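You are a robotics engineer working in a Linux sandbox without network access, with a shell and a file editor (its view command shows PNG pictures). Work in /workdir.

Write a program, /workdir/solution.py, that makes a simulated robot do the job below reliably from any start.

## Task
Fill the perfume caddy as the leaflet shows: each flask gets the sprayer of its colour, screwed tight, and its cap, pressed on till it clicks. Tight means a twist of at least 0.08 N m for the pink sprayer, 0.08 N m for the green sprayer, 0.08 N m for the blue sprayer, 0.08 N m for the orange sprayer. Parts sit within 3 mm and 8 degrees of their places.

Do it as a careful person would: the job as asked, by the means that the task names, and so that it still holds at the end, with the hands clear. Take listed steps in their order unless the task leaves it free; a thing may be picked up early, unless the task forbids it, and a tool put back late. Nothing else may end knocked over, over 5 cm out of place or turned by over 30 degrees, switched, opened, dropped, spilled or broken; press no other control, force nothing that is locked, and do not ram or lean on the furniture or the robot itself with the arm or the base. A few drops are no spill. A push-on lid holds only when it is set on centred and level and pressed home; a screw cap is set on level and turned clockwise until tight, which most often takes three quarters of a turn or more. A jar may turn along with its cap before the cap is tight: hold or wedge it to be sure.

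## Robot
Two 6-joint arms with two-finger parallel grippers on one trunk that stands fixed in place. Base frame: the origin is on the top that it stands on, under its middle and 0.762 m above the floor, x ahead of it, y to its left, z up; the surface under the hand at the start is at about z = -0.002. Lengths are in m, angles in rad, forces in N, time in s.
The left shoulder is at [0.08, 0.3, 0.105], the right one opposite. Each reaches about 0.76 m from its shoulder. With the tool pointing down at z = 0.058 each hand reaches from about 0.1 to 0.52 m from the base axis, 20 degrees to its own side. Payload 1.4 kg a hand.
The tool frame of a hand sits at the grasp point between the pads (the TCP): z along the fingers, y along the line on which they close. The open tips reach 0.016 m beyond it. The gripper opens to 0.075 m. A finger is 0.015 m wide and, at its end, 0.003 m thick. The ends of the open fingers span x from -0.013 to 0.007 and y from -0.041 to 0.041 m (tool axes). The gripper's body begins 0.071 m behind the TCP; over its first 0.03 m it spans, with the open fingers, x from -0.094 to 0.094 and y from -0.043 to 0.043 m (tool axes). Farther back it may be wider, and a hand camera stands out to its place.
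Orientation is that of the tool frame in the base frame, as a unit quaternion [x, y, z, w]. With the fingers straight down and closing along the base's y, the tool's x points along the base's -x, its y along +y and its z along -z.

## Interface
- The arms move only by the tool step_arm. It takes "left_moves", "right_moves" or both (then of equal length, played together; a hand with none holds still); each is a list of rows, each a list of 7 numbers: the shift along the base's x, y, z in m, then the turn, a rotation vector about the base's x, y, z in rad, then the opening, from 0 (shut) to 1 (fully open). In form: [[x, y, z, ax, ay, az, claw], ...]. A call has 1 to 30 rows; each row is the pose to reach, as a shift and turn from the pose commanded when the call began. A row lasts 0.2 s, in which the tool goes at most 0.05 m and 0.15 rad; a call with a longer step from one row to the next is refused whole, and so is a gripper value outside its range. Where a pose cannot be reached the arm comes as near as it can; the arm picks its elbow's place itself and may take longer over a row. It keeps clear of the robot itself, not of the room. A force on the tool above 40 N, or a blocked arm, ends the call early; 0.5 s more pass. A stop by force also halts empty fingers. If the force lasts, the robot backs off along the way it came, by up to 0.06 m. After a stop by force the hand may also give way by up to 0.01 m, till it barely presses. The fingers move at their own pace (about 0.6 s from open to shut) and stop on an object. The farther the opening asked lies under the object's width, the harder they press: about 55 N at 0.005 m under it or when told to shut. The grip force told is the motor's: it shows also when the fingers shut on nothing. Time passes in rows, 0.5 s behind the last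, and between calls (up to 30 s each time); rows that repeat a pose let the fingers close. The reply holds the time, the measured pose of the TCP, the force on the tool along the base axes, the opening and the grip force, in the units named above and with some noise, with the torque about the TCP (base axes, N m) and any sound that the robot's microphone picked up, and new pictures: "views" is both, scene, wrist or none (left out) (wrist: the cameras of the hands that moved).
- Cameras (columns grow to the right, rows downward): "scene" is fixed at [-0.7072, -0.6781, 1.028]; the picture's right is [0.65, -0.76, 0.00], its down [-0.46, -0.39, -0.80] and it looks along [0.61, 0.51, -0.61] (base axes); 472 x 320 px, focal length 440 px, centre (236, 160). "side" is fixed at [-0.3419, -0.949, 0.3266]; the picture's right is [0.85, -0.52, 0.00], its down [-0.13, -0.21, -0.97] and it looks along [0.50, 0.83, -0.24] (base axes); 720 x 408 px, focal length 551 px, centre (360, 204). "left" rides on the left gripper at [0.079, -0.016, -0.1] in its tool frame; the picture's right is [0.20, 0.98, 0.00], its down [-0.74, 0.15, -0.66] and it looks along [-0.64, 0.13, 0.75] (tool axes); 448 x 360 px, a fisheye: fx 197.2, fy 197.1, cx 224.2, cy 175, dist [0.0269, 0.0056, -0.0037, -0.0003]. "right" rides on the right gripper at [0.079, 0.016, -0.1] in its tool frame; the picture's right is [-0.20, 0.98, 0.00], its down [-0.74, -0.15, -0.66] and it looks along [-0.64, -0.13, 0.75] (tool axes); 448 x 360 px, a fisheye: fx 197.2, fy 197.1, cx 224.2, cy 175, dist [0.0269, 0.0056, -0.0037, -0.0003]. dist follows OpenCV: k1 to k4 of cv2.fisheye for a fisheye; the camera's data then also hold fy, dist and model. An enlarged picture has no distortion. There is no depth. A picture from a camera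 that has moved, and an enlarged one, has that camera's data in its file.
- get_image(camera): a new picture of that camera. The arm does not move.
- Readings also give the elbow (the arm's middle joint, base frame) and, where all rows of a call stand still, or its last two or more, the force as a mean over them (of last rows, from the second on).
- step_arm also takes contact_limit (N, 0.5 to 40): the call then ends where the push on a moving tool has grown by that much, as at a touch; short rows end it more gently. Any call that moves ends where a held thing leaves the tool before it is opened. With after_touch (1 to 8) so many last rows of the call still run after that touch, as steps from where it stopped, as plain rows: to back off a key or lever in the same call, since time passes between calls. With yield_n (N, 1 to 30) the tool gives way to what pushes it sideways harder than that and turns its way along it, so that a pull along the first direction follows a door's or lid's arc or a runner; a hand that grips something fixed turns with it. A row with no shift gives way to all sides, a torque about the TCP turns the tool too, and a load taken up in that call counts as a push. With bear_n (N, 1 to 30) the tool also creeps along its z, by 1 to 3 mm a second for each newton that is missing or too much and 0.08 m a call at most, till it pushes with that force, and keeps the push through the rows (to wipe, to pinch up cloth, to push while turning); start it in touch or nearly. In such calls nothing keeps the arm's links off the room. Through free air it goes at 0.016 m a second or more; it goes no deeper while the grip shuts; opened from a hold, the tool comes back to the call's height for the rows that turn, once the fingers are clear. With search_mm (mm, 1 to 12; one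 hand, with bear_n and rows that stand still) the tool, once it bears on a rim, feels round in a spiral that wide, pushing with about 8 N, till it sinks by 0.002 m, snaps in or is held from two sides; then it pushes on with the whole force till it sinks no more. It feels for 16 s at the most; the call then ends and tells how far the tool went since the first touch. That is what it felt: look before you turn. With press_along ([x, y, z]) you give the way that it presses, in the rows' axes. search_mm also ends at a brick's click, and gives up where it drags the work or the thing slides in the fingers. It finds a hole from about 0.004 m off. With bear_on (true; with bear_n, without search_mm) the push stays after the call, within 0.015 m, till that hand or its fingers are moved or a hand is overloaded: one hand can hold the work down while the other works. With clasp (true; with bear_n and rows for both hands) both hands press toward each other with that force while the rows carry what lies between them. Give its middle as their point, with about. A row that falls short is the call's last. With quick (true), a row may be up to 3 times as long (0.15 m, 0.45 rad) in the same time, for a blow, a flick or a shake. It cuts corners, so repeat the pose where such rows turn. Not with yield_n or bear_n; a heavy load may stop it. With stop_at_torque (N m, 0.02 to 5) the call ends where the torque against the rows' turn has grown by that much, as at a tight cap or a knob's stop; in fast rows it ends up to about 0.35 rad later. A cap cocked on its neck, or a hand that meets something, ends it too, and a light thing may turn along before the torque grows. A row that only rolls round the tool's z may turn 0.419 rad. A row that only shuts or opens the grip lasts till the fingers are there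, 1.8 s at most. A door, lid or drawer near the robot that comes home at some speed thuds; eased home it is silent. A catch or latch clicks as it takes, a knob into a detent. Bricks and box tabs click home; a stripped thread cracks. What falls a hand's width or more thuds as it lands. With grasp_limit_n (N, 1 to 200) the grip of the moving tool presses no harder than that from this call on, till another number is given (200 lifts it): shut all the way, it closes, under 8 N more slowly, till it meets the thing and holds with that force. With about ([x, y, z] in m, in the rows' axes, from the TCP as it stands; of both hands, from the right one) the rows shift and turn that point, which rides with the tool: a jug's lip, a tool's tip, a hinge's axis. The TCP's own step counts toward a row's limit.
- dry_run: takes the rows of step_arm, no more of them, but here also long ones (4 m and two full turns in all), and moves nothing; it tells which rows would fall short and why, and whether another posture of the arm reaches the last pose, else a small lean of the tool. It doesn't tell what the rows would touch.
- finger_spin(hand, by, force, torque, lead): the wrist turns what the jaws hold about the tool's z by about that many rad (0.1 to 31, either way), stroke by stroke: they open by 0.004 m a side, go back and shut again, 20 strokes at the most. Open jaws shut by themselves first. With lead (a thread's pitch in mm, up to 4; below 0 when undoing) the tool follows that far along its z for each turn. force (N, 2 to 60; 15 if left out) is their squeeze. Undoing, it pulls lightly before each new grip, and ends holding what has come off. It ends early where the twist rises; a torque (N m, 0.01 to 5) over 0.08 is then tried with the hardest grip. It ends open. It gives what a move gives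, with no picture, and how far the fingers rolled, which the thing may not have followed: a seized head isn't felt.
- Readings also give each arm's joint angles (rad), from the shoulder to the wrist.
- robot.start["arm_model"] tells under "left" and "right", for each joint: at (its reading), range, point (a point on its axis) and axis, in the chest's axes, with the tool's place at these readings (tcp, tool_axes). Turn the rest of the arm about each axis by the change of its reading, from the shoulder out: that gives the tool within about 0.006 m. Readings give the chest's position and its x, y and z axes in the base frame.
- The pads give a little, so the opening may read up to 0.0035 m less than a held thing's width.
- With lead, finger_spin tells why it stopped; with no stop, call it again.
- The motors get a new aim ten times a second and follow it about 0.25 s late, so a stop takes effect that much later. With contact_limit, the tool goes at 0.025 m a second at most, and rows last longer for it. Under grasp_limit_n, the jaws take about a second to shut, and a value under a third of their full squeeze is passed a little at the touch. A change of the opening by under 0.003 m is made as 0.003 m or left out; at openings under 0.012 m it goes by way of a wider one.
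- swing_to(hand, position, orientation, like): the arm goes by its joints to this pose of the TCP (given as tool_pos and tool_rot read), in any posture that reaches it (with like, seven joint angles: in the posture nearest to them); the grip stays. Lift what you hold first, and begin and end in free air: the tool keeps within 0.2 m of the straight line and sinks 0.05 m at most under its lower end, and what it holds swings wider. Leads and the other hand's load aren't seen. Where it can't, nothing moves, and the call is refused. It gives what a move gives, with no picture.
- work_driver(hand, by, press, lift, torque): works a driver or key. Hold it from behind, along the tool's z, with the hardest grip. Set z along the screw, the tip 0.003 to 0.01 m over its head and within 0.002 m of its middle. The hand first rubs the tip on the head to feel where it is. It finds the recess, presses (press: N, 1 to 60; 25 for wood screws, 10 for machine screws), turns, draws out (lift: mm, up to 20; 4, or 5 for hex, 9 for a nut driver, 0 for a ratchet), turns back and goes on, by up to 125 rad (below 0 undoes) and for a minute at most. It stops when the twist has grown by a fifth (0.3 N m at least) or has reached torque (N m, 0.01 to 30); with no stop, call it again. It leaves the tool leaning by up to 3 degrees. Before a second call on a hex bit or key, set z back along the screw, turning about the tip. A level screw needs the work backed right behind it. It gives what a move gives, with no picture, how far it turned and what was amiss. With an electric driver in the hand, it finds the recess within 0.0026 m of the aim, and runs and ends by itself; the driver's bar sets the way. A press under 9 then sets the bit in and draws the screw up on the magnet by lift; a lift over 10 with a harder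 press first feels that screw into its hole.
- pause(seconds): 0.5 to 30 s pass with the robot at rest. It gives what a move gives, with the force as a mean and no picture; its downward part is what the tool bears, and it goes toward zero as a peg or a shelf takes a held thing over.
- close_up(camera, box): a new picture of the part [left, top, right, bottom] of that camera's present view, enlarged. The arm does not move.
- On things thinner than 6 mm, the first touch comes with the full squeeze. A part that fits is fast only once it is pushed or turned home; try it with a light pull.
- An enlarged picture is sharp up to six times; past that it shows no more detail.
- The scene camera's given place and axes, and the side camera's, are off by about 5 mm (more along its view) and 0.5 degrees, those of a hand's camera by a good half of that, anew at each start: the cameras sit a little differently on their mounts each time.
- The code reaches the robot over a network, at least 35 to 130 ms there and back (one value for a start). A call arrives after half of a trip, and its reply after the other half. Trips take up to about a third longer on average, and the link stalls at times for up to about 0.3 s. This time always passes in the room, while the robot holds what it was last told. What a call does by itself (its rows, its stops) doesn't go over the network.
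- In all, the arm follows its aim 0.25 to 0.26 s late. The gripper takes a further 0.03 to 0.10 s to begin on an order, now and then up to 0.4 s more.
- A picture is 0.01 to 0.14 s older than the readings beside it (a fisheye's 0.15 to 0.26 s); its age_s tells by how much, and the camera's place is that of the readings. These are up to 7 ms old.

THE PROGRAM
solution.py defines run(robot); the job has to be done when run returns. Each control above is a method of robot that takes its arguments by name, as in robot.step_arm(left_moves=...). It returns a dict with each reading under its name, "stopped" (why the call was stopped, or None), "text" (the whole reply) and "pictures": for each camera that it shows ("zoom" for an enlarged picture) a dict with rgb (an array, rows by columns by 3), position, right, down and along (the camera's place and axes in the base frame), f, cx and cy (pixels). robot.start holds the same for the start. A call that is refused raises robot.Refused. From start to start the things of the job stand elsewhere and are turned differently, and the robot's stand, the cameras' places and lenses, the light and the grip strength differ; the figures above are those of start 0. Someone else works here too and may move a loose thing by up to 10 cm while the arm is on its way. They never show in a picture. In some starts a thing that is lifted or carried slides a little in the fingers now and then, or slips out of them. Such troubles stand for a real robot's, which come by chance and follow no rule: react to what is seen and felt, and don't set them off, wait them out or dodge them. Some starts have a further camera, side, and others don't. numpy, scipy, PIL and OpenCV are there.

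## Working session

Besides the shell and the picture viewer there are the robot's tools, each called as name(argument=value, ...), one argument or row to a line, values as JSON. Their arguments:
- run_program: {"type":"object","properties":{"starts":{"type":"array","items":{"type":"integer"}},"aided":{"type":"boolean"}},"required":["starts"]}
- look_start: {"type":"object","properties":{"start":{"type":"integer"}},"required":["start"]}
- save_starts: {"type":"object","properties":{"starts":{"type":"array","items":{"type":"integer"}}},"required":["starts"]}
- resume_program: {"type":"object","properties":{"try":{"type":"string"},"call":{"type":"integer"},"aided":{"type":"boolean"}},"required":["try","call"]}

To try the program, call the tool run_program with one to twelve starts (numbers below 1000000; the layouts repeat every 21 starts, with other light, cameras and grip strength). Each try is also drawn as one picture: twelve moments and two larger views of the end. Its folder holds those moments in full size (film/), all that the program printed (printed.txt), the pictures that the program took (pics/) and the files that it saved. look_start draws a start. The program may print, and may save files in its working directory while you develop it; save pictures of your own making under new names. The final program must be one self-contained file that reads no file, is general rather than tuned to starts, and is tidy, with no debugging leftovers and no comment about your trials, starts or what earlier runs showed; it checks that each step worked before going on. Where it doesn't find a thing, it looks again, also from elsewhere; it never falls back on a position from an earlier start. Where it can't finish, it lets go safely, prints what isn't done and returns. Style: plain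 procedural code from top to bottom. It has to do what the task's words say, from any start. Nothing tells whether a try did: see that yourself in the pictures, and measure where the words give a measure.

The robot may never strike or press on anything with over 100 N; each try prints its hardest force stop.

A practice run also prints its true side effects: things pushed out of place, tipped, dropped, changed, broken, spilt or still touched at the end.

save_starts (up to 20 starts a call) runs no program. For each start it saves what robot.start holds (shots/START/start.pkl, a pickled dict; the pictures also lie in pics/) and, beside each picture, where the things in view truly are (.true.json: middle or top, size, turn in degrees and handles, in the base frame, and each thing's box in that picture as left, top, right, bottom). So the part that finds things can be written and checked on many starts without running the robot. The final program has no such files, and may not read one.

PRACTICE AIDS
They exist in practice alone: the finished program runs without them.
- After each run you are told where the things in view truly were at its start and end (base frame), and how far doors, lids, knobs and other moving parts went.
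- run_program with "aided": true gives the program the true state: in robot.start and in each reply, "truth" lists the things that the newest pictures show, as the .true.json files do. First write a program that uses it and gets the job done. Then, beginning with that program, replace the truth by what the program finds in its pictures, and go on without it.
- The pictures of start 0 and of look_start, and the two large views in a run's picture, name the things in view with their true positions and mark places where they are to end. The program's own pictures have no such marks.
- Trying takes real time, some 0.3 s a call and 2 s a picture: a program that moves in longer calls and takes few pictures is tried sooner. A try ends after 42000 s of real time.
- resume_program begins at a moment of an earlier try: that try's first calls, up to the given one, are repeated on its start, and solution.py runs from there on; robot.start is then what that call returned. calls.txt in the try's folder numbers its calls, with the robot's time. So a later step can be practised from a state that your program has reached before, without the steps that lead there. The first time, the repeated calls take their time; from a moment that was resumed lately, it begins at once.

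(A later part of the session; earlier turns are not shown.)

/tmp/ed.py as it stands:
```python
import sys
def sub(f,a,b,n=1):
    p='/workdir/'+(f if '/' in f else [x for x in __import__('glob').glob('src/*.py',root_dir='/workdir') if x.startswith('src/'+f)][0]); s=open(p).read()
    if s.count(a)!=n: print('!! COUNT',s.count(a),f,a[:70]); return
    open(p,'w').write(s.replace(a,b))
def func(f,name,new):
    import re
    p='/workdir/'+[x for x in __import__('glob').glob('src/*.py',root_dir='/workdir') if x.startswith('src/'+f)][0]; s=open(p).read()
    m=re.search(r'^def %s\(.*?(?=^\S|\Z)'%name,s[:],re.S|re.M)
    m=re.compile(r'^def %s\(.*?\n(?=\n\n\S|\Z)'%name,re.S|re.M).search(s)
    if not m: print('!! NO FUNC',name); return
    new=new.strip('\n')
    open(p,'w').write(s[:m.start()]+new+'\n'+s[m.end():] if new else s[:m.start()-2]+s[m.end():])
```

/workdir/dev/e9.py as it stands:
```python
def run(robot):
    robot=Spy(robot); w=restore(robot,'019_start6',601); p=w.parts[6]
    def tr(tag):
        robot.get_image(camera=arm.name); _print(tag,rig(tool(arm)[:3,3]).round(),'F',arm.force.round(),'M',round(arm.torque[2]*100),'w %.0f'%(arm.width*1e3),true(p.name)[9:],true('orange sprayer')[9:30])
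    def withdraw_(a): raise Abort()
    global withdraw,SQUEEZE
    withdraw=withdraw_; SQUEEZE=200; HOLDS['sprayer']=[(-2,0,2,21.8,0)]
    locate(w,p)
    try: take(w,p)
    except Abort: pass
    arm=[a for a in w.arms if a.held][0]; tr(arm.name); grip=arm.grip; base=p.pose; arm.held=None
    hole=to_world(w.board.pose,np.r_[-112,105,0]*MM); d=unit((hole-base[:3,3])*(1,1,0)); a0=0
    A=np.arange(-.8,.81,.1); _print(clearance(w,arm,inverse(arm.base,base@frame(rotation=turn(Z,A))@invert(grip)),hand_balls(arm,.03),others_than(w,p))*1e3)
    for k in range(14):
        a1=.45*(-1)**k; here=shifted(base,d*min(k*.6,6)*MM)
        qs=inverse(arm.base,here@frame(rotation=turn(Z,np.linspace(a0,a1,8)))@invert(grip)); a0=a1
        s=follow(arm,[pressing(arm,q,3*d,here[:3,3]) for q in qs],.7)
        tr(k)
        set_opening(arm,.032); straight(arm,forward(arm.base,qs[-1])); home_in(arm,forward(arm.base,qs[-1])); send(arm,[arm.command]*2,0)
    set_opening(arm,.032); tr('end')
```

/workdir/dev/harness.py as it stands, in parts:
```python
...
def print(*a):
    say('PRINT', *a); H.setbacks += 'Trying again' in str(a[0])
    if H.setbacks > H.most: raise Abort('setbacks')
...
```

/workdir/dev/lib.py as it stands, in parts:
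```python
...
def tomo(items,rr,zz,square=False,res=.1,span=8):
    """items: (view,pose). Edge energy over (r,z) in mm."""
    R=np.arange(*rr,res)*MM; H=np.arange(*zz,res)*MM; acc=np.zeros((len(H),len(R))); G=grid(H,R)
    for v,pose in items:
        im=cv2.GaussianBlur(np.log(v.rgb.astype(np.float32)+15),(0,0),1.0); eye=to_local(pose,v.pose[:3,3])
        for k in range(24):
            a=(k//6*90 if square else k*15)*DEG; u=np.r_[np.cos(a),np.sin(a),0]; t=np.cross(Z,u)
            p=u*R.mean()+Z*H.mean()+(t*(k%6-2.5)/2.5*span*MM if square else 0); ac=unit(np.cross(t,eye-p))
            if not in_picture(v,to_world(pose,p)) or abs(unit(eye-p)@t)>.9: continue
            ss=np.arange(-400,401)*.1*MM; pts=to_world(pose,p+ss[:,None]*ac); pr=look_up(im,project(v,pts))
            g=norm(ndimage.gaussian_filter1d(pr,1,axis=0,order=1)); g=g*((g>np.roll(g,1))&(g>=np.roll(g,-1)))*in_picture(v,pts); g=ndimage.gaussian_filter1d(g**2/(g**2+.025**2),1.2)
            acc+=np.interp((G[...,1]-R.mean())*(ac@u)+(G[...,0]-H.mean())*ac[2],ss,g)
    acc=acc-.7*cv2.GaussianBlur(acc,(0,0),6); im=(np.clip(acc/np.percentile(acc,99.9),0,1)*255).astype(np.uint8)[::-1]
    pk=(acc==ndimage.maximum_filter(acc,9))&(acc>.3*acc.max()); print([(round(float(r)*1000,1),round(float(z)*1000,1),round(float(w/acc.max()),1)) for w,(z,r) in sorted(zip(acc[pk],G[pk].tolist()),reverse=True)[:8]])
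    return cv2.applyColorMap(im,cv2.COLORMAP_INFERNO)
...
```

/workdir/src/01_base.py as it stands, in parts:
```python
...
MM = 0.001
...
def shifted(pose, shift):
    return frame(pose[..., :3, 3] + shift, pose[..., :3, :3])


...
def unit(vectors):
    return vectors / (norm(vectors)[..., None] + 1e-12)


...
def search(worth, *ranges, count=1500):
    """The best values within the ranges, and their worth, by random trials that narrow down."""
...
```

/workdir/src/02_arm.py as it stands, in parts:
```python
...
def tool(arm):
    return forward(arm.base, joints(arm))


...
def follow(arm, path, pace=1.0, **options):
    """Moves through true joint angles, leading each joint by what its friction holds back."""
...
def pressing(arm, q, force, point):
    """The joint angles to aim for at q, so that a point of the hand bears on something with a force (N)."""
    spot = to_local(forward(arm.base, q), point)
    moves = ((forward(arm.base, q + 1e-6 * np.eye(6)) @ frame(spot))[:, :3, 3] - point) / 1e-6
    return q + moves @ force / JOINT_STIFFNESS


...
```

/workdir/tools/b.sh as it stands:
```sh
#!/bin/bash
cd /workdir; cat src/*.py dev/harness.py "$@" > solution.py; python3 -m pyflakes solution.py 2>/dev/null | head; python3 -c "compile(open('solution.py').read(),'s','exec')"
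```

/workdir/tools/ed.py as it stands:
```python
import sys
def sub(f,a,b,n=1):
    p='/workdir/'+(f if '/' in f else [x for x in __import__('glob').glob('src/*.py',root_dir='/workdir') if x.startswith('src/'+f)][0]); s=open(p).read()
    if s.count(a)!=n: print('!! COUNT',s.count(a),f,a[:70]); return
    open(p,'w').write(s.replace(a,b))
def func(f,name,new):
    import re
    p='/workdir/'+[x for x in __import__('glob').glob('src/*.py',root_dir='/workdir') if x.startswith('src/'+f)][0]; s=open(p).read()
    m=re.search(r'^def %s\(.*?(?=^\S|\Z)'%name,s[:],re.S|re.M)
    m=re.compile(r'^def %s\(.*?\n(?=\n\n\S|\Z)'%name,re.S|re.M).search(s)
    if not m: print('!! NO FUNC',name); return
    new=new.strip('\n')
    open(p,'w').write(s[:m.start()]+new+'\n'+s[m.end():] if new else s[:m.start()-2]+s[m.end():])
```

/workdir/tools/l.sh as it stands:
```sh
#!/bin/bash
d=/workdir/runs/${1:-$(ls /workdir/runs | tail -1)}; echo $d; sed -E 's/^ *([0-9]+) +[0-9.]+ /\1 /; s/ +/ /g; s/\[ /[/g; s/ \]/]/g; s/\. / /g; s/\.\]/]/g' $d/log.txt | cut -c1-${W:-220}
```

resume_program(
  try="019_start6",
  call=601,
  aided=true,
)

```text
start 6: the program ran to its end; ended at 938 s after 129 calls; force stops 0; side effects: none; picture: runs/024_start6/film.png
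truly, at the start (base frame, m): pink scent flask middle [0.377, 0.31, 0.033], turned 24.0 degrees; green scent flask middle [0.32, 0.169, 0.033], turned -123.0 degrees; blue scent flask middle [0.43, -0.375, 0.033], turned -144.0 degrees; orange scent flask middle [0.239, -0.379, 0.033], turned 5.0 degrees; little funnel middle [0.445, -0.308, 0.017], turned 111.0 degrees; dropper middle [0.238, -0.316, 0.025], turned -179.0 degrees; pink sprayer middle [0.317, 0.314, 0.009], turned -81.0 degrees; pink flask cap middle [0.284, 0.24, 0.012], turned 36.0 degrees; green sprayer middle [0.231, 0.165, 0.009], turned 24.0 degrees; green flask cap middle [0.441, 0.307, 0.012], turned 177.0 degrees; blue sprayer middle [0.42, -0.04, 0.042], turned 175.0 degrees; blue flask cap middle [0.288, -0.36, 0.012], turned -171.0 degrees; orange sprayer middle [0.385, -0.066, 0.009], turned -17.0 degrees; orange flask cap middle [0.337, -0.402, 0.012], turned 142.0 degrees; nail polish cap middle [0.513, 0.253, 0.038], turned -93.0 degrees; nail polish bottle middle [0.513, 0.253, 0.016], turned -93.0 degrees
truly, at the end (base frame, m): pink scent flask middle [0.304, -0.035, 0.039], turned -93.0 degrees; green scent flask middle [0.304, -0.095, 0.039], turned 177.0 degrees; blue scent flask middle [0.305, -0.155, 0.039], turned 2.0 degrees; orange scent flask middle [0.306, -0.215, 0.039], turned 92.0 degrees; little funnel middle [0.442, -0.31, 0.017], turned 111.0 degrees; dropper middle [0.235, -0.316, 0.025], turned -179.0 degrees; pink sprayer middle [0.304, -0.035, 0.055], turned -74.0 degrees; pink flask cap middle [0.28, 0.239, 0.012], turned 37.0 degrees; green sprayer middle [0.304, -0.095, 0.055], turned -109.0 degrees; green flask cap middle [0.437, 0.306, 0.012],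 turned 177.0 degrees; blue sprayer middle [0.414, -0.039, 0.041], turned 156.0 degrees; blue flask cap middle [0.285, -0.361, 0.012], turned -170.0 degrees; orange sprayer middle [0.382, -0.066, 0.009], turned -17.0 degrees; orange flask cap middle [0.335, -0.402, 0.012], turned 142.0 degrees; purple work board middle [0.324, -0.059, 0.021], turned -89.0 degrees; perfume caddy middle [0.305, -0.153, 0.016], turned -89.0 degrees
truly, parts that move: upper vanity chest drawer slides from 0 (shut) to 150 (open) mm: 0 at the start, 0 to 0 on the way, 0 at the end
right [-105.  113.   44.] F [-3. -2. -0.] M -21 w 21 [-109.7  113.3   15.5] tilt 2 yaw 175.0 [-84.1  78.  -17.5] t
[ -6.5  -6.3  -5.6  -4.4  -2.7  -0.6   1.9   4.8   4.8   4.9   4.9   1.4  -5.8 -12.7 -19.4 -25.6 -31.4]
0 [-105.  112.   44.] F [-5. -2. -0.] M 3 w 20 [-109.7  113.3   15.5] tilt 3 yaw -147.0 [-84.1  78.  -17.5] t
1 [-111.  110.   45.] F [ 9.  3. -0.] M -4 w 21 [-109.7  113.3   14.5] tilt 1 yaw 159.0 [-85.1  78.  -17.5] t
2 [-106.  112.   47.] F [-4. -2. -1.] M 3 w 20 [-108.7  112.3   14.5] tilt 2 yaw -147.0 [-84.1  77.  -17.5] t
3 [-111.  109.   45.] F [6. 1. 0.] M -2 w 21 [-109.7  112.3   14.5] tilt 2 yaw 157.0 [-84.1  77.  -17.5] t
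4 [-109.  110.   47.] F [4. 1. 2.] M 6 w 20 [-109.7  111.3   14.5] tilt 2 yaw -147.0 [-84.1  77.  -17.5] t
5 [-111.  109.   45.] F [7. 1. 2.] M -10 w 21 [-109.7  111.3   14.5] tilt 2 yaw 157.0 [-84.1  77.  -17.5] t
6 [-110.  109.   47.] F [-3. -2.  0.] M 1 w 20 [-109.7  111.3   14.5] tilt 2 yaw -148.0 [-84.1  77.  -17.5] t
7 [-111.  108.   43.] F [7. 0. 1.] M -6 w 21 [-109.7  110.3   14.5] tilt 2 yaw 160.0 [-84.1  77.  -17.5] t
8 [-107.  110.   46.] F [-6. -3. -2.] M -3 w 20 [-110.7  110.3   14.5] tilt 1 yaw -148.0 [-85.1  76.  -17.5] t
9 [-113.  108.   43.] F [8. 0. 1.] M -5 w 21 [-110.7  109.3   14.5] tilt 2 yaw 159.0 [-84.1  76.  -17.5] t
10 [-109.  108.   47.] F [-2. -2. -1.] M -3 w 20 [-110.7  109.3   14.5] tilt 2 yaw -149.0 [-85.1  76.  -17.5] t
11 [-113.  107.   42.] F [ 8.  2. -0.] M -6 w 21 [-110.7  108.3   14.5] tilt 2 yaw 160.0 [-84.1  75.  -17.5] t
12 [-107.  108.   46.] F [-3. -2. -0.] M -5 w 20 [-110.7  108.3   14.5] tilt 3 yaw -150.0 [-84.1  75.  -17.5] t
13 [-112.  105.   45.] F [6. 0. 2.] M -12 w 21 [-110.7  108.3   14.5] tilt 3 yaw 157.0 [-84.1  75.  -17.5] t
end [-108.  106.   47.] F [-3. -1.  1.] M 1 w 32 [-110.7  107.3   14.5] tilt 0 yaw 156.0 [-84.1  75.  -17.5] t
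```

```bash
cd /workdir && python3 - <<'E'
exec(open('/workdir/tools/ed.py').read())
sub('dev/e9.py','range(14)','range(30)')
sub('dev/e9.py','a1=.45*(-1)**k; here=shifted(base,d*min(k*.6,6)*MM)','a1=.33*(-1)**k; here=shifted(base,d*min(k*.4,6)*MM)')
sub('dev/e9.py','3*d,here','8*d-8*Z,here')
sub('dev/e9.py',"        tr(k)\n","        if k%2: tr(k)\n        follow(arm,pressing(arm,qs[-1],10*Z,here[:3,3]),.3)\n        if (tool(arm)@grip)[2,3]>base[2,3]+.01: tr('free'); return\n")
sub('dev/e9.py',"    A=np","    #A=np")
E
tools/b.sh dev/e9.py
```

```text
(no output)
```

resume_program(
  try="019_start6",
  call=601,
  aided=true,
)

```text
start 6: the program ran to its end; ended at 900 s after 76 calls; force stops 0; side effects: none; picture: runs/025_start6/film.png
truly, at the start (base frame, m): pink scent flask middle [0.377, 0.31, 0.033], turned 24.0 degrees; green scent flask middle [0.32, 0.169, 0.033], turned -123.0 degrees; blue scent flask middle [0.43, -0.375, 0.033], turned -144.0 degrees; orange scent flask middle [0.239, -0.379, 0.033], turned 5.0 degrees; little funnel middle [0.445, -0.308, 0.017], turned 111.0 degrees; dropper middle [0.238, -0.316, 0.025], turned -179.0 degrees; pink sprayer middle [0.317, 0.314, 0.009], turned -81.0 degrees; pink flask cap middle [0.284, 0.24, 0.012], turned 36.0 degrees; green sprayer middle [0.231, 0.165, 0.009], turned 24.0 degrees; green flask cap middle [0.441, 0.307, 0.012], turned 177.0 degrees; blue sprayer middle [0.42, -0.04, 0.042], turned 175.0 degrees; blue flask cap middle [0.288, -0.36, 0.012], turned -171.0 degrees; orange sprayer middle [0.385, -0.066, 0.009], turned -17.0 degrees; orange flask cap middle [0.337, -0.402, 0.012], turned 142.0 degrees; nail polish cap middle [0.513, 0.253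, 0.038], turned -93.0 degrees; nail polish bottle middle [0.513, 0.253, 0.016], turned -93.0 degrees
truly, at the end (base frame, m): pink scent flask middle [0.299, -0.043, 0.039], turned -93.0 degrees; green scent flask middle [0.299, -0.103, 0.039], turned 177.0 degrees; blue scent flask middle [0.299, -0.164, 0.039], turned 2.0 degrees; orange scent flask middle [0.3, -0.223, 0.039], turned 92.0 degrees; little funnel middle [0.436, -0.319, 0.017], turned 110.0 degrees; dropper middle [0.229, -0.325, 0.025], turned -179.0 degrees; pink sprayer middle [0.299, -0.043, 0.055], turned -74.0 degrees; pink flask cap middle [0.276, 0.231, 0.012], turned 36.0 degrees; green sprayer middle [0.299, -0.103, 0.055], turned -109.0 degrees; green flask cap middle [0.434, 0.297, 0.012], turned 176.0 degrees; blue sprayer middle [0.413, -0.049, 0.042], turned 175.0 degrees; blue flask cap middle [0.279, -0.369, 0.012], turned -171.0 degrees; orange sprayer middle [0.376, -0.075, 0.009], turned -17.0 degrees; orange flask cap middle [0.328, -0.411, 0.012], turned 142.0 degrees; purple work board middle [0.319, -0.068, 0.021], turned -90.0 degrees; upper vanity chest drawer middle [0.573, 0.028, 0.098], slid to 0.0 (shut 0.0, open 0.15)
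truly, parts that move: upper vanity chest drawer slides from 0 (shut) to 150 (open) mm: 0 at the start, 0 to 0 on the way, 0 at the end
right [-107.  112.   44.] F [0. 0. 1.] M -20 w 20 [-109.7  113.3   15.5] tilt 2 yaw 175.0 [-84.1  78.  -17.5] t
1 [-110.  107.   34.] F [12.  0.  6.] M 2 w 21 [-108.7  111.3   14.5] tilt 1 yaw 164.0 [-84.1  77.  -17.5] t
3 [-109.  104.   34.] F [11. -1.  7.] M 6 w 21 [-106.7  107.3   14.5] tilt 1 yaw 164.0 [-81.1  73.  -17.5] t
5 [-112.  105.   34.] F [12.  0.  5.] M -4 w 20 [-104.8  105.2   14.5] tilt 2 yaw 175.0 [-79.2  70.9 -17.5] t
free [-120.  122.   79.] F [-0. -0. -3.] M -1 w 0 [-100.8  106.2   15.5] tilt 3 yaw 175.0 [-75.2  68.9 -17.5] t
```

```bash
cd /workdir && python3 - <<'E'
exec(open('/workdir/tools/ed.py').read())
sub('dev/e9.py','range(30)','range(50)')
sub('dev/e9.py','a1=.33*(-1)**k; here=shifted(base,d*min(k*.4,6)*MM)','a1=-.08+.4*(-1)**k; here=shifted(base,d*min(k*.4,12)*MM)')
sub('dev/e9.py','8*d-8*Z,here','3*d+4*Z,here')
sub('dev/e9.py',"        if k%2: tr(k)\n        follow(arm,pressing(arm,qs[-1],10*Z,here[:3,3]),.3)\n","        if k%4==3: tr(k)\n")
sub('dev/e9.py',"+.01:","+.009:")
E
tools/b.sh dev/e9.py
```

```text
(no output)
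```

resume_program(
  try="019_start6",
  call=601,
  aided=true,
)

```text
start 6: the program ran to its end; ended at 1213 s after 339 calls; force stops 0; side effects: none; picture: runs/026_start6/film.png
truly, at the start (base frame, m): pink scent flask middle [0.377, 0.31, 0.033], turned 24.0 degrees; green scent flask middle [0.32, 0.169, 0.033], turned -123.0 degrees; blue scent flask middle [0.43, -0.375, 0.033], turned -144.0 degrees; orange scent flask middle [0.239, -0.379, 0.033], turned 5.0 degrees; little funnel middle [0.445, -0.308, 0.017], turned 111.0 degrees; dropper middle [0.238, -0.316, 0.025], turned -179.0 degrees; pink sprayer middle [0.317, 0.314, 0.009], turned -81.0 degrees; pink flask cap middle [0.284, 0.24, 0.012], turned 36.0 degrees; green sprayer middle [0.231, 0.165, 0.009], turned 24.0 degrees; green flask cap middle [0.441, 0.307, 0.012], turned 177.0 degrees; blue sprayer middle [0.42, -0.04, 0.042], turned 175.0 degrees; blue flask cap middle [0.288, -0.36, 0.012], turned -171.0 degrees; orange sprayer middle [0.385, -0.066, 0.009], turned -17.0 degrees; orange flask cap middle [0.337, -0.402, 0.012], turned 142.0 degrees; nail polish cap middle [0.513, 0.253, 0.038], turned -93.0 degrees; nail polish bottle middle [0.513, 0.253, 0.016], turned -93.0 degrees
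truly, at the end (base frame, m): pink scent flask middle [0.293, -0.037, 0.039], turned -92.0 degrees; green scent flask middle [0.294, -0.097, 0.039], turned 178.0 degrees; blue scent flask middle [0.296, -0.156, 0.039], turned 2.0 degrees; orange scent flask middle [0.297, -0.216, 0.039], turned 91.0 degrees; little funnel middle [0.431, -0.317, 0.017], turned 110.0 degrees; dropper middle [0.228, -0.314, 0.025], turned -178.0 degrees; pink sprayer middle [0.293, -0.037, 0.055], turned -74.0 degrees; pink flask cap middle [0.27, 0.24, 0.012], turned 37.0 degrees; green sprayer middle [0.294, -0.097, 0.055], turned -109.0 degrees; green flask cap middle [0.426, 0.304, 0.012], turned 177.0 degrees; blue sprayer middle [0.406, -0.037, 0.041], turned 156.0 degrees; blue flask cap middle [0.276, -0.362, 0.012], turned -170.0 degrees; orange sprayer middle [0.372, -0.065, 0.009], turned -16.0 degrees; orange flask cap middle [0.325, -0.404, 0.012], turned 143.0 degrees; purple work board middle [0.314, -0.056, 0.021], turned -89.0 degrees; perfume caddy middle [0.295, -0.154, 0.016], turned -89.0 degrees
truly, parts that move: upper vanity chest drawer slides from 0 (shut) to 150 (open) mm: 0 at the start, 0 to 0 on the way, 0 at the end
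right [-106.  113.   43.] F [-1.  1.  0.] M -21 w 20 [-109.7  113.3   15.5] tilt 2 yaw 175.0 [-84.1  78.  -17.5] t
3 [-111.  108.   44.] F [ 1. -3. -5.] M 22 w 20 [-109.7  112.3   14.5] tilt 1 yaw 156.0 [-84.1  77.  -17.5] t
7 [-114.  108.   46.] F [ 8.  1. -1.] M 21 w 20 [-110.7  110.3   14.5] tilt 2 yaw 156.0 [-85.1  76.  -17.5] t
11 [-114.  108.   45.] F [ 9.  1. -1.] M 17 w 20 [-110.7  110.3   14.5] tilt 1 yaw 156.0 [-85.1  76.  -17.5] t
15 [-115.  107.   45.] F [ 7. -0. -2.] M 22 w 20 [-111.7  109.3   14.5] tilt 2 yaw 156.0 [-86.1  75.  -17.5] t
19 [-113.  103.   44.] F [ 6.  0. -4.] M 21 w 20 [-111.7  106.3   14.5] tilt 1 yaw 156.0 [-86.1  73.  -17.5] t
23 [-115.  103.   46.] F [ 1. -3. -3.] M 23 w 20 [-111.8  105.3   14.5] tilt 2 yaw 156.0 [-85.2  71.  -17.5] t
27 [-114.  100.   44.] F [ 7.  1. -2.] M 19 w 20 [-111.8  103.3   14.5] tilt 1 yaw 156.0 [-84.2  70.  -17.5] t
31 [-112.   97.   42.] F [ 8.  2. -3.] M 25 w 20 [-111.8  101.3   14.5] tilt 1 yaw 156.0 [-84.2  69.  -17.5] t
35 [-116.  100.   45.] F [ 7. -1. -2.] M 28 w 20 [-112.8  101.3   14.5] tilt 1 yaw 156.0 [-85.2  68.  -17.5] t
39 [-117.   99.   45.] F [8. 0. 0.] M 19 w 20 [-112.8  100.3   14.5] tilt 1 yaw 156.0 [-85.2  67.  -17.5] t
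43 [-116.   98.   45.] F [ 7.  1. -2.] M 21 w 20 [-111.8   99.3   14.5] tilt 1 yaw 156.0 [-84.2  66.  -17.5] t
47 [-117.   98.   46.] F [10.  3. -1.] M 29 w 20 [-112.8   99.3   14.5] tilt 1 yaw 156.0 [-85.2  65.  -17.5] t
end [-109.   98.   42.] F [-4. -2. -1.] M 6 w 32 [-112.8   99.3   14.5] tilt 0 yaw 156.0 [-85.2  65.  -17.5] t
```

```bash
cd /workdir && python3 - <<'E'
exec(open('/workdir/tools/ed.py').read())
sub('dev/e9.py','range(50)','range(24)')
sub('dev/e9.py','d=unit(','d=-unit(')
sub('dev/e9.py','k%4==3','k%2==1')
sub('dev/e9.py','min(k*.4,12)','min(k*.5,6)')
E
tools/b.sh dev/e9.py
```

```text
(no output)
```

resume_program(
  try="019_start6",
  call=601,
  aided=true,
)

```text
start 6: the program ran to its end; ended at 975 s after 146 calls; force stops 0; side effects: sc pump blue is still touched; picture: runs/027_start6/film.png
truly, at the start (base frame, m): pink scent flask middle [0.377, 0.31, 0.033], turned 24.0 degrees; green scent flask middle [0.32, 0.169, 0.033], turned -123.0 degrees; blue scent flask middle [0.43, -0.375, 0.033], turned -144.0 degrees; orange scent flask middle [0.239, -0.379, 0.033], turned 5.0 degrees; little funnel middle [0.445, -0.308, 0.017], turned 111.0 degrees; dropper middle [0.238, -0.316, 0.025], turned -179.0 degrees; pink sprayer middle [0.317, 0.314, 0.009], turned -81.0 degrees; pink flask cap middle [0.284, 0.24, 0.012], turned 36.0 degrees; green sprayer middle [0.231, 0.165, 0.009], turned 24.0 degrees; green flask cap middle [0.441, 0.307, 0.012], turned 177.0 degrees; blue sprayer middle [0.42, -0.04, 0.042], turned 175.0 degrees; blue flask cap middle [0.288, -0.36, 0.012], turned -171.0 degrees; orange sprayer middle [0.385, -0.066, 0.009], turned -17.0 degrees; orange flask cap middle [0.337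, -0.402, 0.012], turned 142.0 degrees; nail polish cap middle [0.513, 0.253, 0.038], turned -93.0 degrees; nail polish bottle middle [0.513, 0.253, 0.016], turned -93.0 degrees
truly, at the end (base frame, m): pink scent flask middle [0.311, -0.038, 0.039], turned -93.0 degrees; green scent flask middle [0.311, -0.098, 0.039], turned 177.0 degrees; blue scent flask middle [0.311, -0.159, 0.039], turned 1.0 degrees; orange scent flask middle [0.311, -0.218, 0.039], turned 91.0 degrees; little funnel middle [0.446, -0.315, 0.017], turned 110.0 degrees; dropper middle [0.24, -0.319, 0.025], turned -179.0 degrees; pink sprayer middle [0.311, -0.038, 0.055], turned -75.0 degrees; pink flask cap middle [0.289, 0.237, 0.012], turned 36.0 degrees; green sprayer middle [0.311, -0.098, 0.055], turned -109.0 degrees; green flask cap middle [0.447, 0.302, 0.012], turned 176.0 degrees; blue sprayer middle [0.45, -0.029, 0.061], turned -124.0 degrees; blue flask cap middle [0.29, -0.364, 0.012], turned -171.0 degrees; orange sprayer middle [0.388, -0.07, 0.009], turned -17.0 degrees; orange flask cap middle [0.339, -0.406, 0.012], turned 142.0 degrees; purple work board middle [0.33, -0.063, 0.021], turned -90.0 degrees; upper vanity chest drawer middle [0.573, 0.028, 0.098], slid to 0.0 (shut 0.0, open 0.15)
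truly, parts that move: upper vanity chest drawer slides from 0 (shut) to 150 (open) mm: 0 at the start, 0 to 0 on the way, 0 at the end
right [-106.  113.   40.] F [0. 1. 0.] M -22 w 21 [-109.7  113.3   15.5] tilt 2 yaw 175.0 [-84.1  78.  -17.5] t
1 [-107.  117.   43.] F [ 2.  2. -2.] M 18 w 20 [-108.7  114.3   14.5] tilt 1 yaw 156.0 [-84.1  78.  -17.5] t
3 [-107.  120.   45.] F [ 4.  4. -4.] M 17 w 20 [-107.6  115.3   14.5] tilt 1 yaw 156.0 [-83.1  79.  -17.5] t
5 [-106.  120.   42.] F [ 2.  2. -4.] M 15 w 20 [-106.6  116.3   14.5] tilt 1 yaw 156.0 [-83.1  79.  -17.5] t
7 [-106.  121.   43.] F [-0.  1. -4.] M 11 w 20 [-106.6  117.3   14.5] tilt 1 yaw 156.0 [-83.1  80.  -17.5] t
9 [-106.  122.   44.] F [ 2.  2. -1.] M 14 w 20 [-106.6  118.3   14.5] tilt 1 yaw 156.0 [-83.1  80.  -17.5] t
11 [-104.  123.   42.] F [ 0. -0. -1.] M 11 w 20 [-105.6  119.3   14.5] tilt 1 yaw 156.0 [-82.   81.  -17.5] t
13 [-105.  123.   43.] F [-3. -0. -5.] M 11 w 20 [-105.6  119.3   14.5] tilt 1 yaw 156.0 [-83.   81.  -17.5] t
15 [-104.  123.   43.] F [ 2.  1. -2.] M 22 w 20 [-105.6  120.3   14.5] tilt 2 yaw 156.0 [-82.   81.  -17.5] t
17 [-103.  123.   43.] F [-3. -2. -3.] M 18 w 20 [-103.6  120.2   15.5] tilt 2 yaw 154.0 [-80.   81.  -17.5] t
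free [-105.  142.   57.] F [-5. -2. -2.] M -5 w 20 [-120.3  143.4   34.5] tilt 13 yaw -124.0 [-80.   81.  -17.5] t
```

```bash
cd /workdir
rm -rf runs/02[0-7]_*/pics; W=200 tools/l.sh 019_start4 | awk '$1>=609 && $1<=618 || $1>=712 && $1<=727 || $1>=1052 && $1<=1064' | grep -v "path\|PRINT"; python3 - <<'E'
import re,glob,numpy as np
for f in sorted(glob.glob('/workdir/runs/019*/log.txt')):
    o=[]
    for l in open(f):
        m=re.search(r'(took (.*)|check_grip) w ([\d.]+) grip \[(.*?)\] pitch (\S+) side (\S+)(?: like (\S+))?',l)
        if m:
            v=np.r_[[float(x) for x in m[4].split()],float(m[5]),float(m[6])]
            if m[2]: v0=v; n=m[2]
            else:
                d=v-v0
                if np.abs(d[:3]).max()>2 or np.abs(d[3:]).max()>3 or float(m[7])<.33: o.append('%s@%s %s %s'%(n,l.split()[0],d.round(1).tolist(),m[7]))
    print(f[-18:-8],o)
E
```

```text
609 look right trim [-0.5 -0.2 0.4][-0 -0.1 -0] 0.60/309
609 inspect blue sprayer True 0.54 [83.9 100.8 -17.4] tilt 90.5 head 95 mid [85.4 84.8 -17.3] TRUE@609 [84.3 85.7 -17.5] tilt 90 yaw 94.0
609 pick right worth -15 w22 h0 d6 lean -2 skew 0 slant -1 pitch -93
615 look right trim [-0.8 -1 -0][-0 0 -0.1] 0.64/361
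615 refine take blue sprayer 0.62 [0.2 -0 -0][0 0 0]
616 straight r [85.9 101.5 14.3] miss [0.8 1.1 0.5][-0.2 -0.2 -0.5] F [-0.8 -0.2 1.4] w 31.7
617 straight r [84.5 101.8 -6.4] miss [0.5 -0 17.7][-0.4 -0.3 -0.5] F [3.8 -0.5 13.7] w 31.7
617 SETBACK in take : the hand didn't get to the blue sprayer
618 straight r [89.2 100.9 65] miss [-0.2 0.1 -1.8][-0.6 0.2 -0.4] F [2.6 0.9 -1.6] w 31.7
715 look right trim [-0.2 0.3 -0.3][0.1 0.1 -0] 0.66/792
715 check_grip w 21.4 grip [-0.3 0.2 8.4] pitch -62.2 side 0.2 like 0.53 mid [4 -2.3 92.3] TRUE@715 [3.1 -1.9 93.5] tilt 0 yaw 55.0
715 refine set_in blue flask 0.41 [0 -0.1 -0][0 -0 -0]
716 straight l [-1.4 -7.6 108.6] miss [-0.1 -1.5 -1][0 0.1 -0.5] F [-0.8 1.4 1] w 21.4
719 home_in [-1.1 0.1 -4.7][0.4 0.2 -0.7]
720 straight l [-1.4 -7.6 97.6] miss [-0.8 -2 -2.5][-0.1 -0 -0.9] F [0.8 -4.3 1.9] w 21.4
721 straight l [-2 -7.4 88.6] miss [-1.3 -1.7 -2.1][-0.1 -0 -0.9] F [0.3 1.7 0.8] w 21.4
722 straight l [-2.3 -7.1 79.6] miss [-1.2 -2.1 -0.7][-0 -0.1 -0.8] F [-0.3 0.2 2.6] w 21.4
723 straight l [-2.4 -6.9 70.6] miss [-1.4 -1.7 -1.5][0.1 -0 -0.8] F [0.4 -3.5 0.9] w 21.4
724 straight l [-2.4 -6.7 61.6] miss [-1.5 -1.9 -0.1][-0.2 -0.1 -0.8] F [0.1 -0.8 2.7] w 21.4
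725 straight l [-2.4 -6.6 52.1] miss [-0.7 -3.7 4.6][-0.6 -0.4 -0.9] F [-0.6 -0.2 4.1] w 21.4
726 lower False [0.4 -3.5 2][-1.4 -0.9 -0.2]
727 straight l [-1.4 -7.6 115.6] miss [0 -1.1 -4.3][-0.3 -0.2 -0.4] F [0.1 2.8 -2.7] w 21.4
1056 look left trim [0.9 0.5 0.3][-0.1 -0 0.2] 0.69/561
1056 check_grip w 24.0 grip [2.5 0.1 12.4] pitch -20.5 side -0.2 like 0.60 mid [-56.6 2.4 94.1] TRUE@1056 [-57.1 2.2 94.5] tilt 1 yaw 20.0
1056 refine set_in green sprayer 0.47 [0.2 -0.1 0][0 0 -0]
1057 straight l [-58.1 -1.4 98.6] miss [1.4 -2 -3.1][-0.6 0.1 -0.5] F [1.5 -3.9 1.4] w 24.0
1060 home_in [-0.6 0.6 -1.8][0 0.2 -0.5]
1061 straight l [-58.1 -1.4 87.6] miss [0.7 -2.2 4.2][-0.9 -0.1 -0.6] F [3.2 -5.8 6.4] w 24.0
1063 lower False [1.3 -2.9 12.4][-1.9 -0.4 -0.6]
1064 straight l [-58.1 -1.4 105.6] miss [2.5 -1.5 -0.9][-0.9 0.1 -0.5] F [-3.3 6.5 -3.9] w 24.0
019_start0 ['funnel@1086 [-2.2, 0.1, -0.6, -2.1, 0.0] 0.44']
19_start15 ['dropper@1143 [0.2, 0.6, -0.3, 1.1, -3.2] 0.43']
019_start2 []
019_start4 ['pink sprayer@345 [0.3, 0.2, -0.4, 0.0, -0.1] 0.30']
019_start6 []
019_start9 ['orange flask@301 [-1.0, -0.3, 0.7, 2.4, -0.9] 0.32']
```

```bash
cd /workdir && for s in 0 2 9 15; do echo "== $s"; tools/l.sh 019_start$s | grep -E "twist|torque grew|DONE .* (sprayer|cap)|press |heard" | sed -E 's/.*stopped in row ([0-9]+).*torque grew.*/T\1/; s/^[0-9]+ twist (.*) facing (.*)/(\1 @\2)/; s/^[0-9]+ DONE (.*)/=\1\n/; s/^[0-9]+ press ([0-9.]+).*/P\1/; s/.*heard: //' | tr '\n' ' ' | sed 's/  /\n/g'; done; grep -h "inspect .* sprayer True" runs/019*/log.txt | grep -oE "\[ *-?[0-9.]+ +-?[0-9.]+ +4[3-9]\.?[0-9]? *\]" | awk '{print $NF=="]"?$(NF-1):$NF}' | tr -d ']' | sort | tr '\n' ' '
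```

```text
== 0
(0.31 0.34 @-48) =pink sprayer
(0.12 0.19 @-57) (0.23 0.40 @-80) =blue sprayer
T7 (0.24 0.38 @-61) =orange sprayer
P6.0 P10.0 P14.0 snap =pink cap
P6.0 P10.0 P14.0 P18.0 snap =blue cap
P6.0 P10.0 P14.0 P18.0 snap =orange cap
== 2
(0.15 0.21 @-41) (0.10 0.08 @-50) (0.12 0.14 @-58) (0.18 0.22 @-65) =pink sprayer
(0.08 0.08 @-60) (0.10 0.12 @-60) (0.09 0.09 @-69) T7 (0.22 0.34 @-44) =green sprayer
(0.23 0.36 @-61) =blue sprayer
(0.08 0.13 @-71) (0.21 0.39 @-87) =orange sprayer
P6.0 P10.0 P14.0 snap =pink cap
P6.0 P10.0 P14.0 snap =green cap
P6.0 P10.0 P14.0 snap =blue cap
P6.0 P10.0 P14.0 snap =orange cap
== 9
(0.14 0.25 @-41) (0.08 0.11 @-50) (0.16 0.15 @-58) (0.30 0.32 @-65) =pink sprayer
(0.15 0.23 @-52) (0.14 0.24 @-60) (0.24 0.27 @-75) =green sprayer
T8 (0.29 0.40 @-59) =blue sprayer
T5 (0.25 0.38 @-54) =orange sprayer
P6.0 P10.0 P14.0 snap =pink cap
P6.0 P10.0 P14.0 snap =green cap
P6.0 P10.0 P14.0 snap =blue cap
P6.0 P10.0 P14.0 snap =orange cap
== 15
(0.15 0.21 @-41) (0.32 0.35 @-48) =pink sprayer
(0.12 0.23 @-51) (0.29 0.42 @-58) =green sprayer
T7 (0.23 0.37 @-53) =blue sprayer
T7 (0.17 0.30 @-66) =orange sprayer
P6.0 P10.0 P14.0 P18.0 snap =pink cap
P6.0 P10.0 P14.0 P18.0 snap =green cap
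P6.0 P10.0 P14.0 P18.0 snap =blue cap
P6.0 P10.0 P14.0 snap =orange cap
43.5 44. 44. 44. 44. 44. 44.1 44.1 44.1 44.1 44.1 44.2 44.2 44.2 44.2 44.3 44.3 44.3 44.4 44.4 44.4 
```

```bash
cd /workdir && ls && wc -l src/*.py
```

```text
bak
data
dev
old
pics
runs
shots
solution.py
src
start0
tools
  110 src/01_base.py
  203 src/02_arm.py
   83 src/03_camera.py
  194 src/04_shapes.py
   88 src/05_edges.py
  152 src/06_calibration.py
  219 src/07_finding.py
  155 src/08_room.py
  163 src/09_grips.py
  239 src/10_looking.py
  273 src/11_handling.py
 1879 total
```

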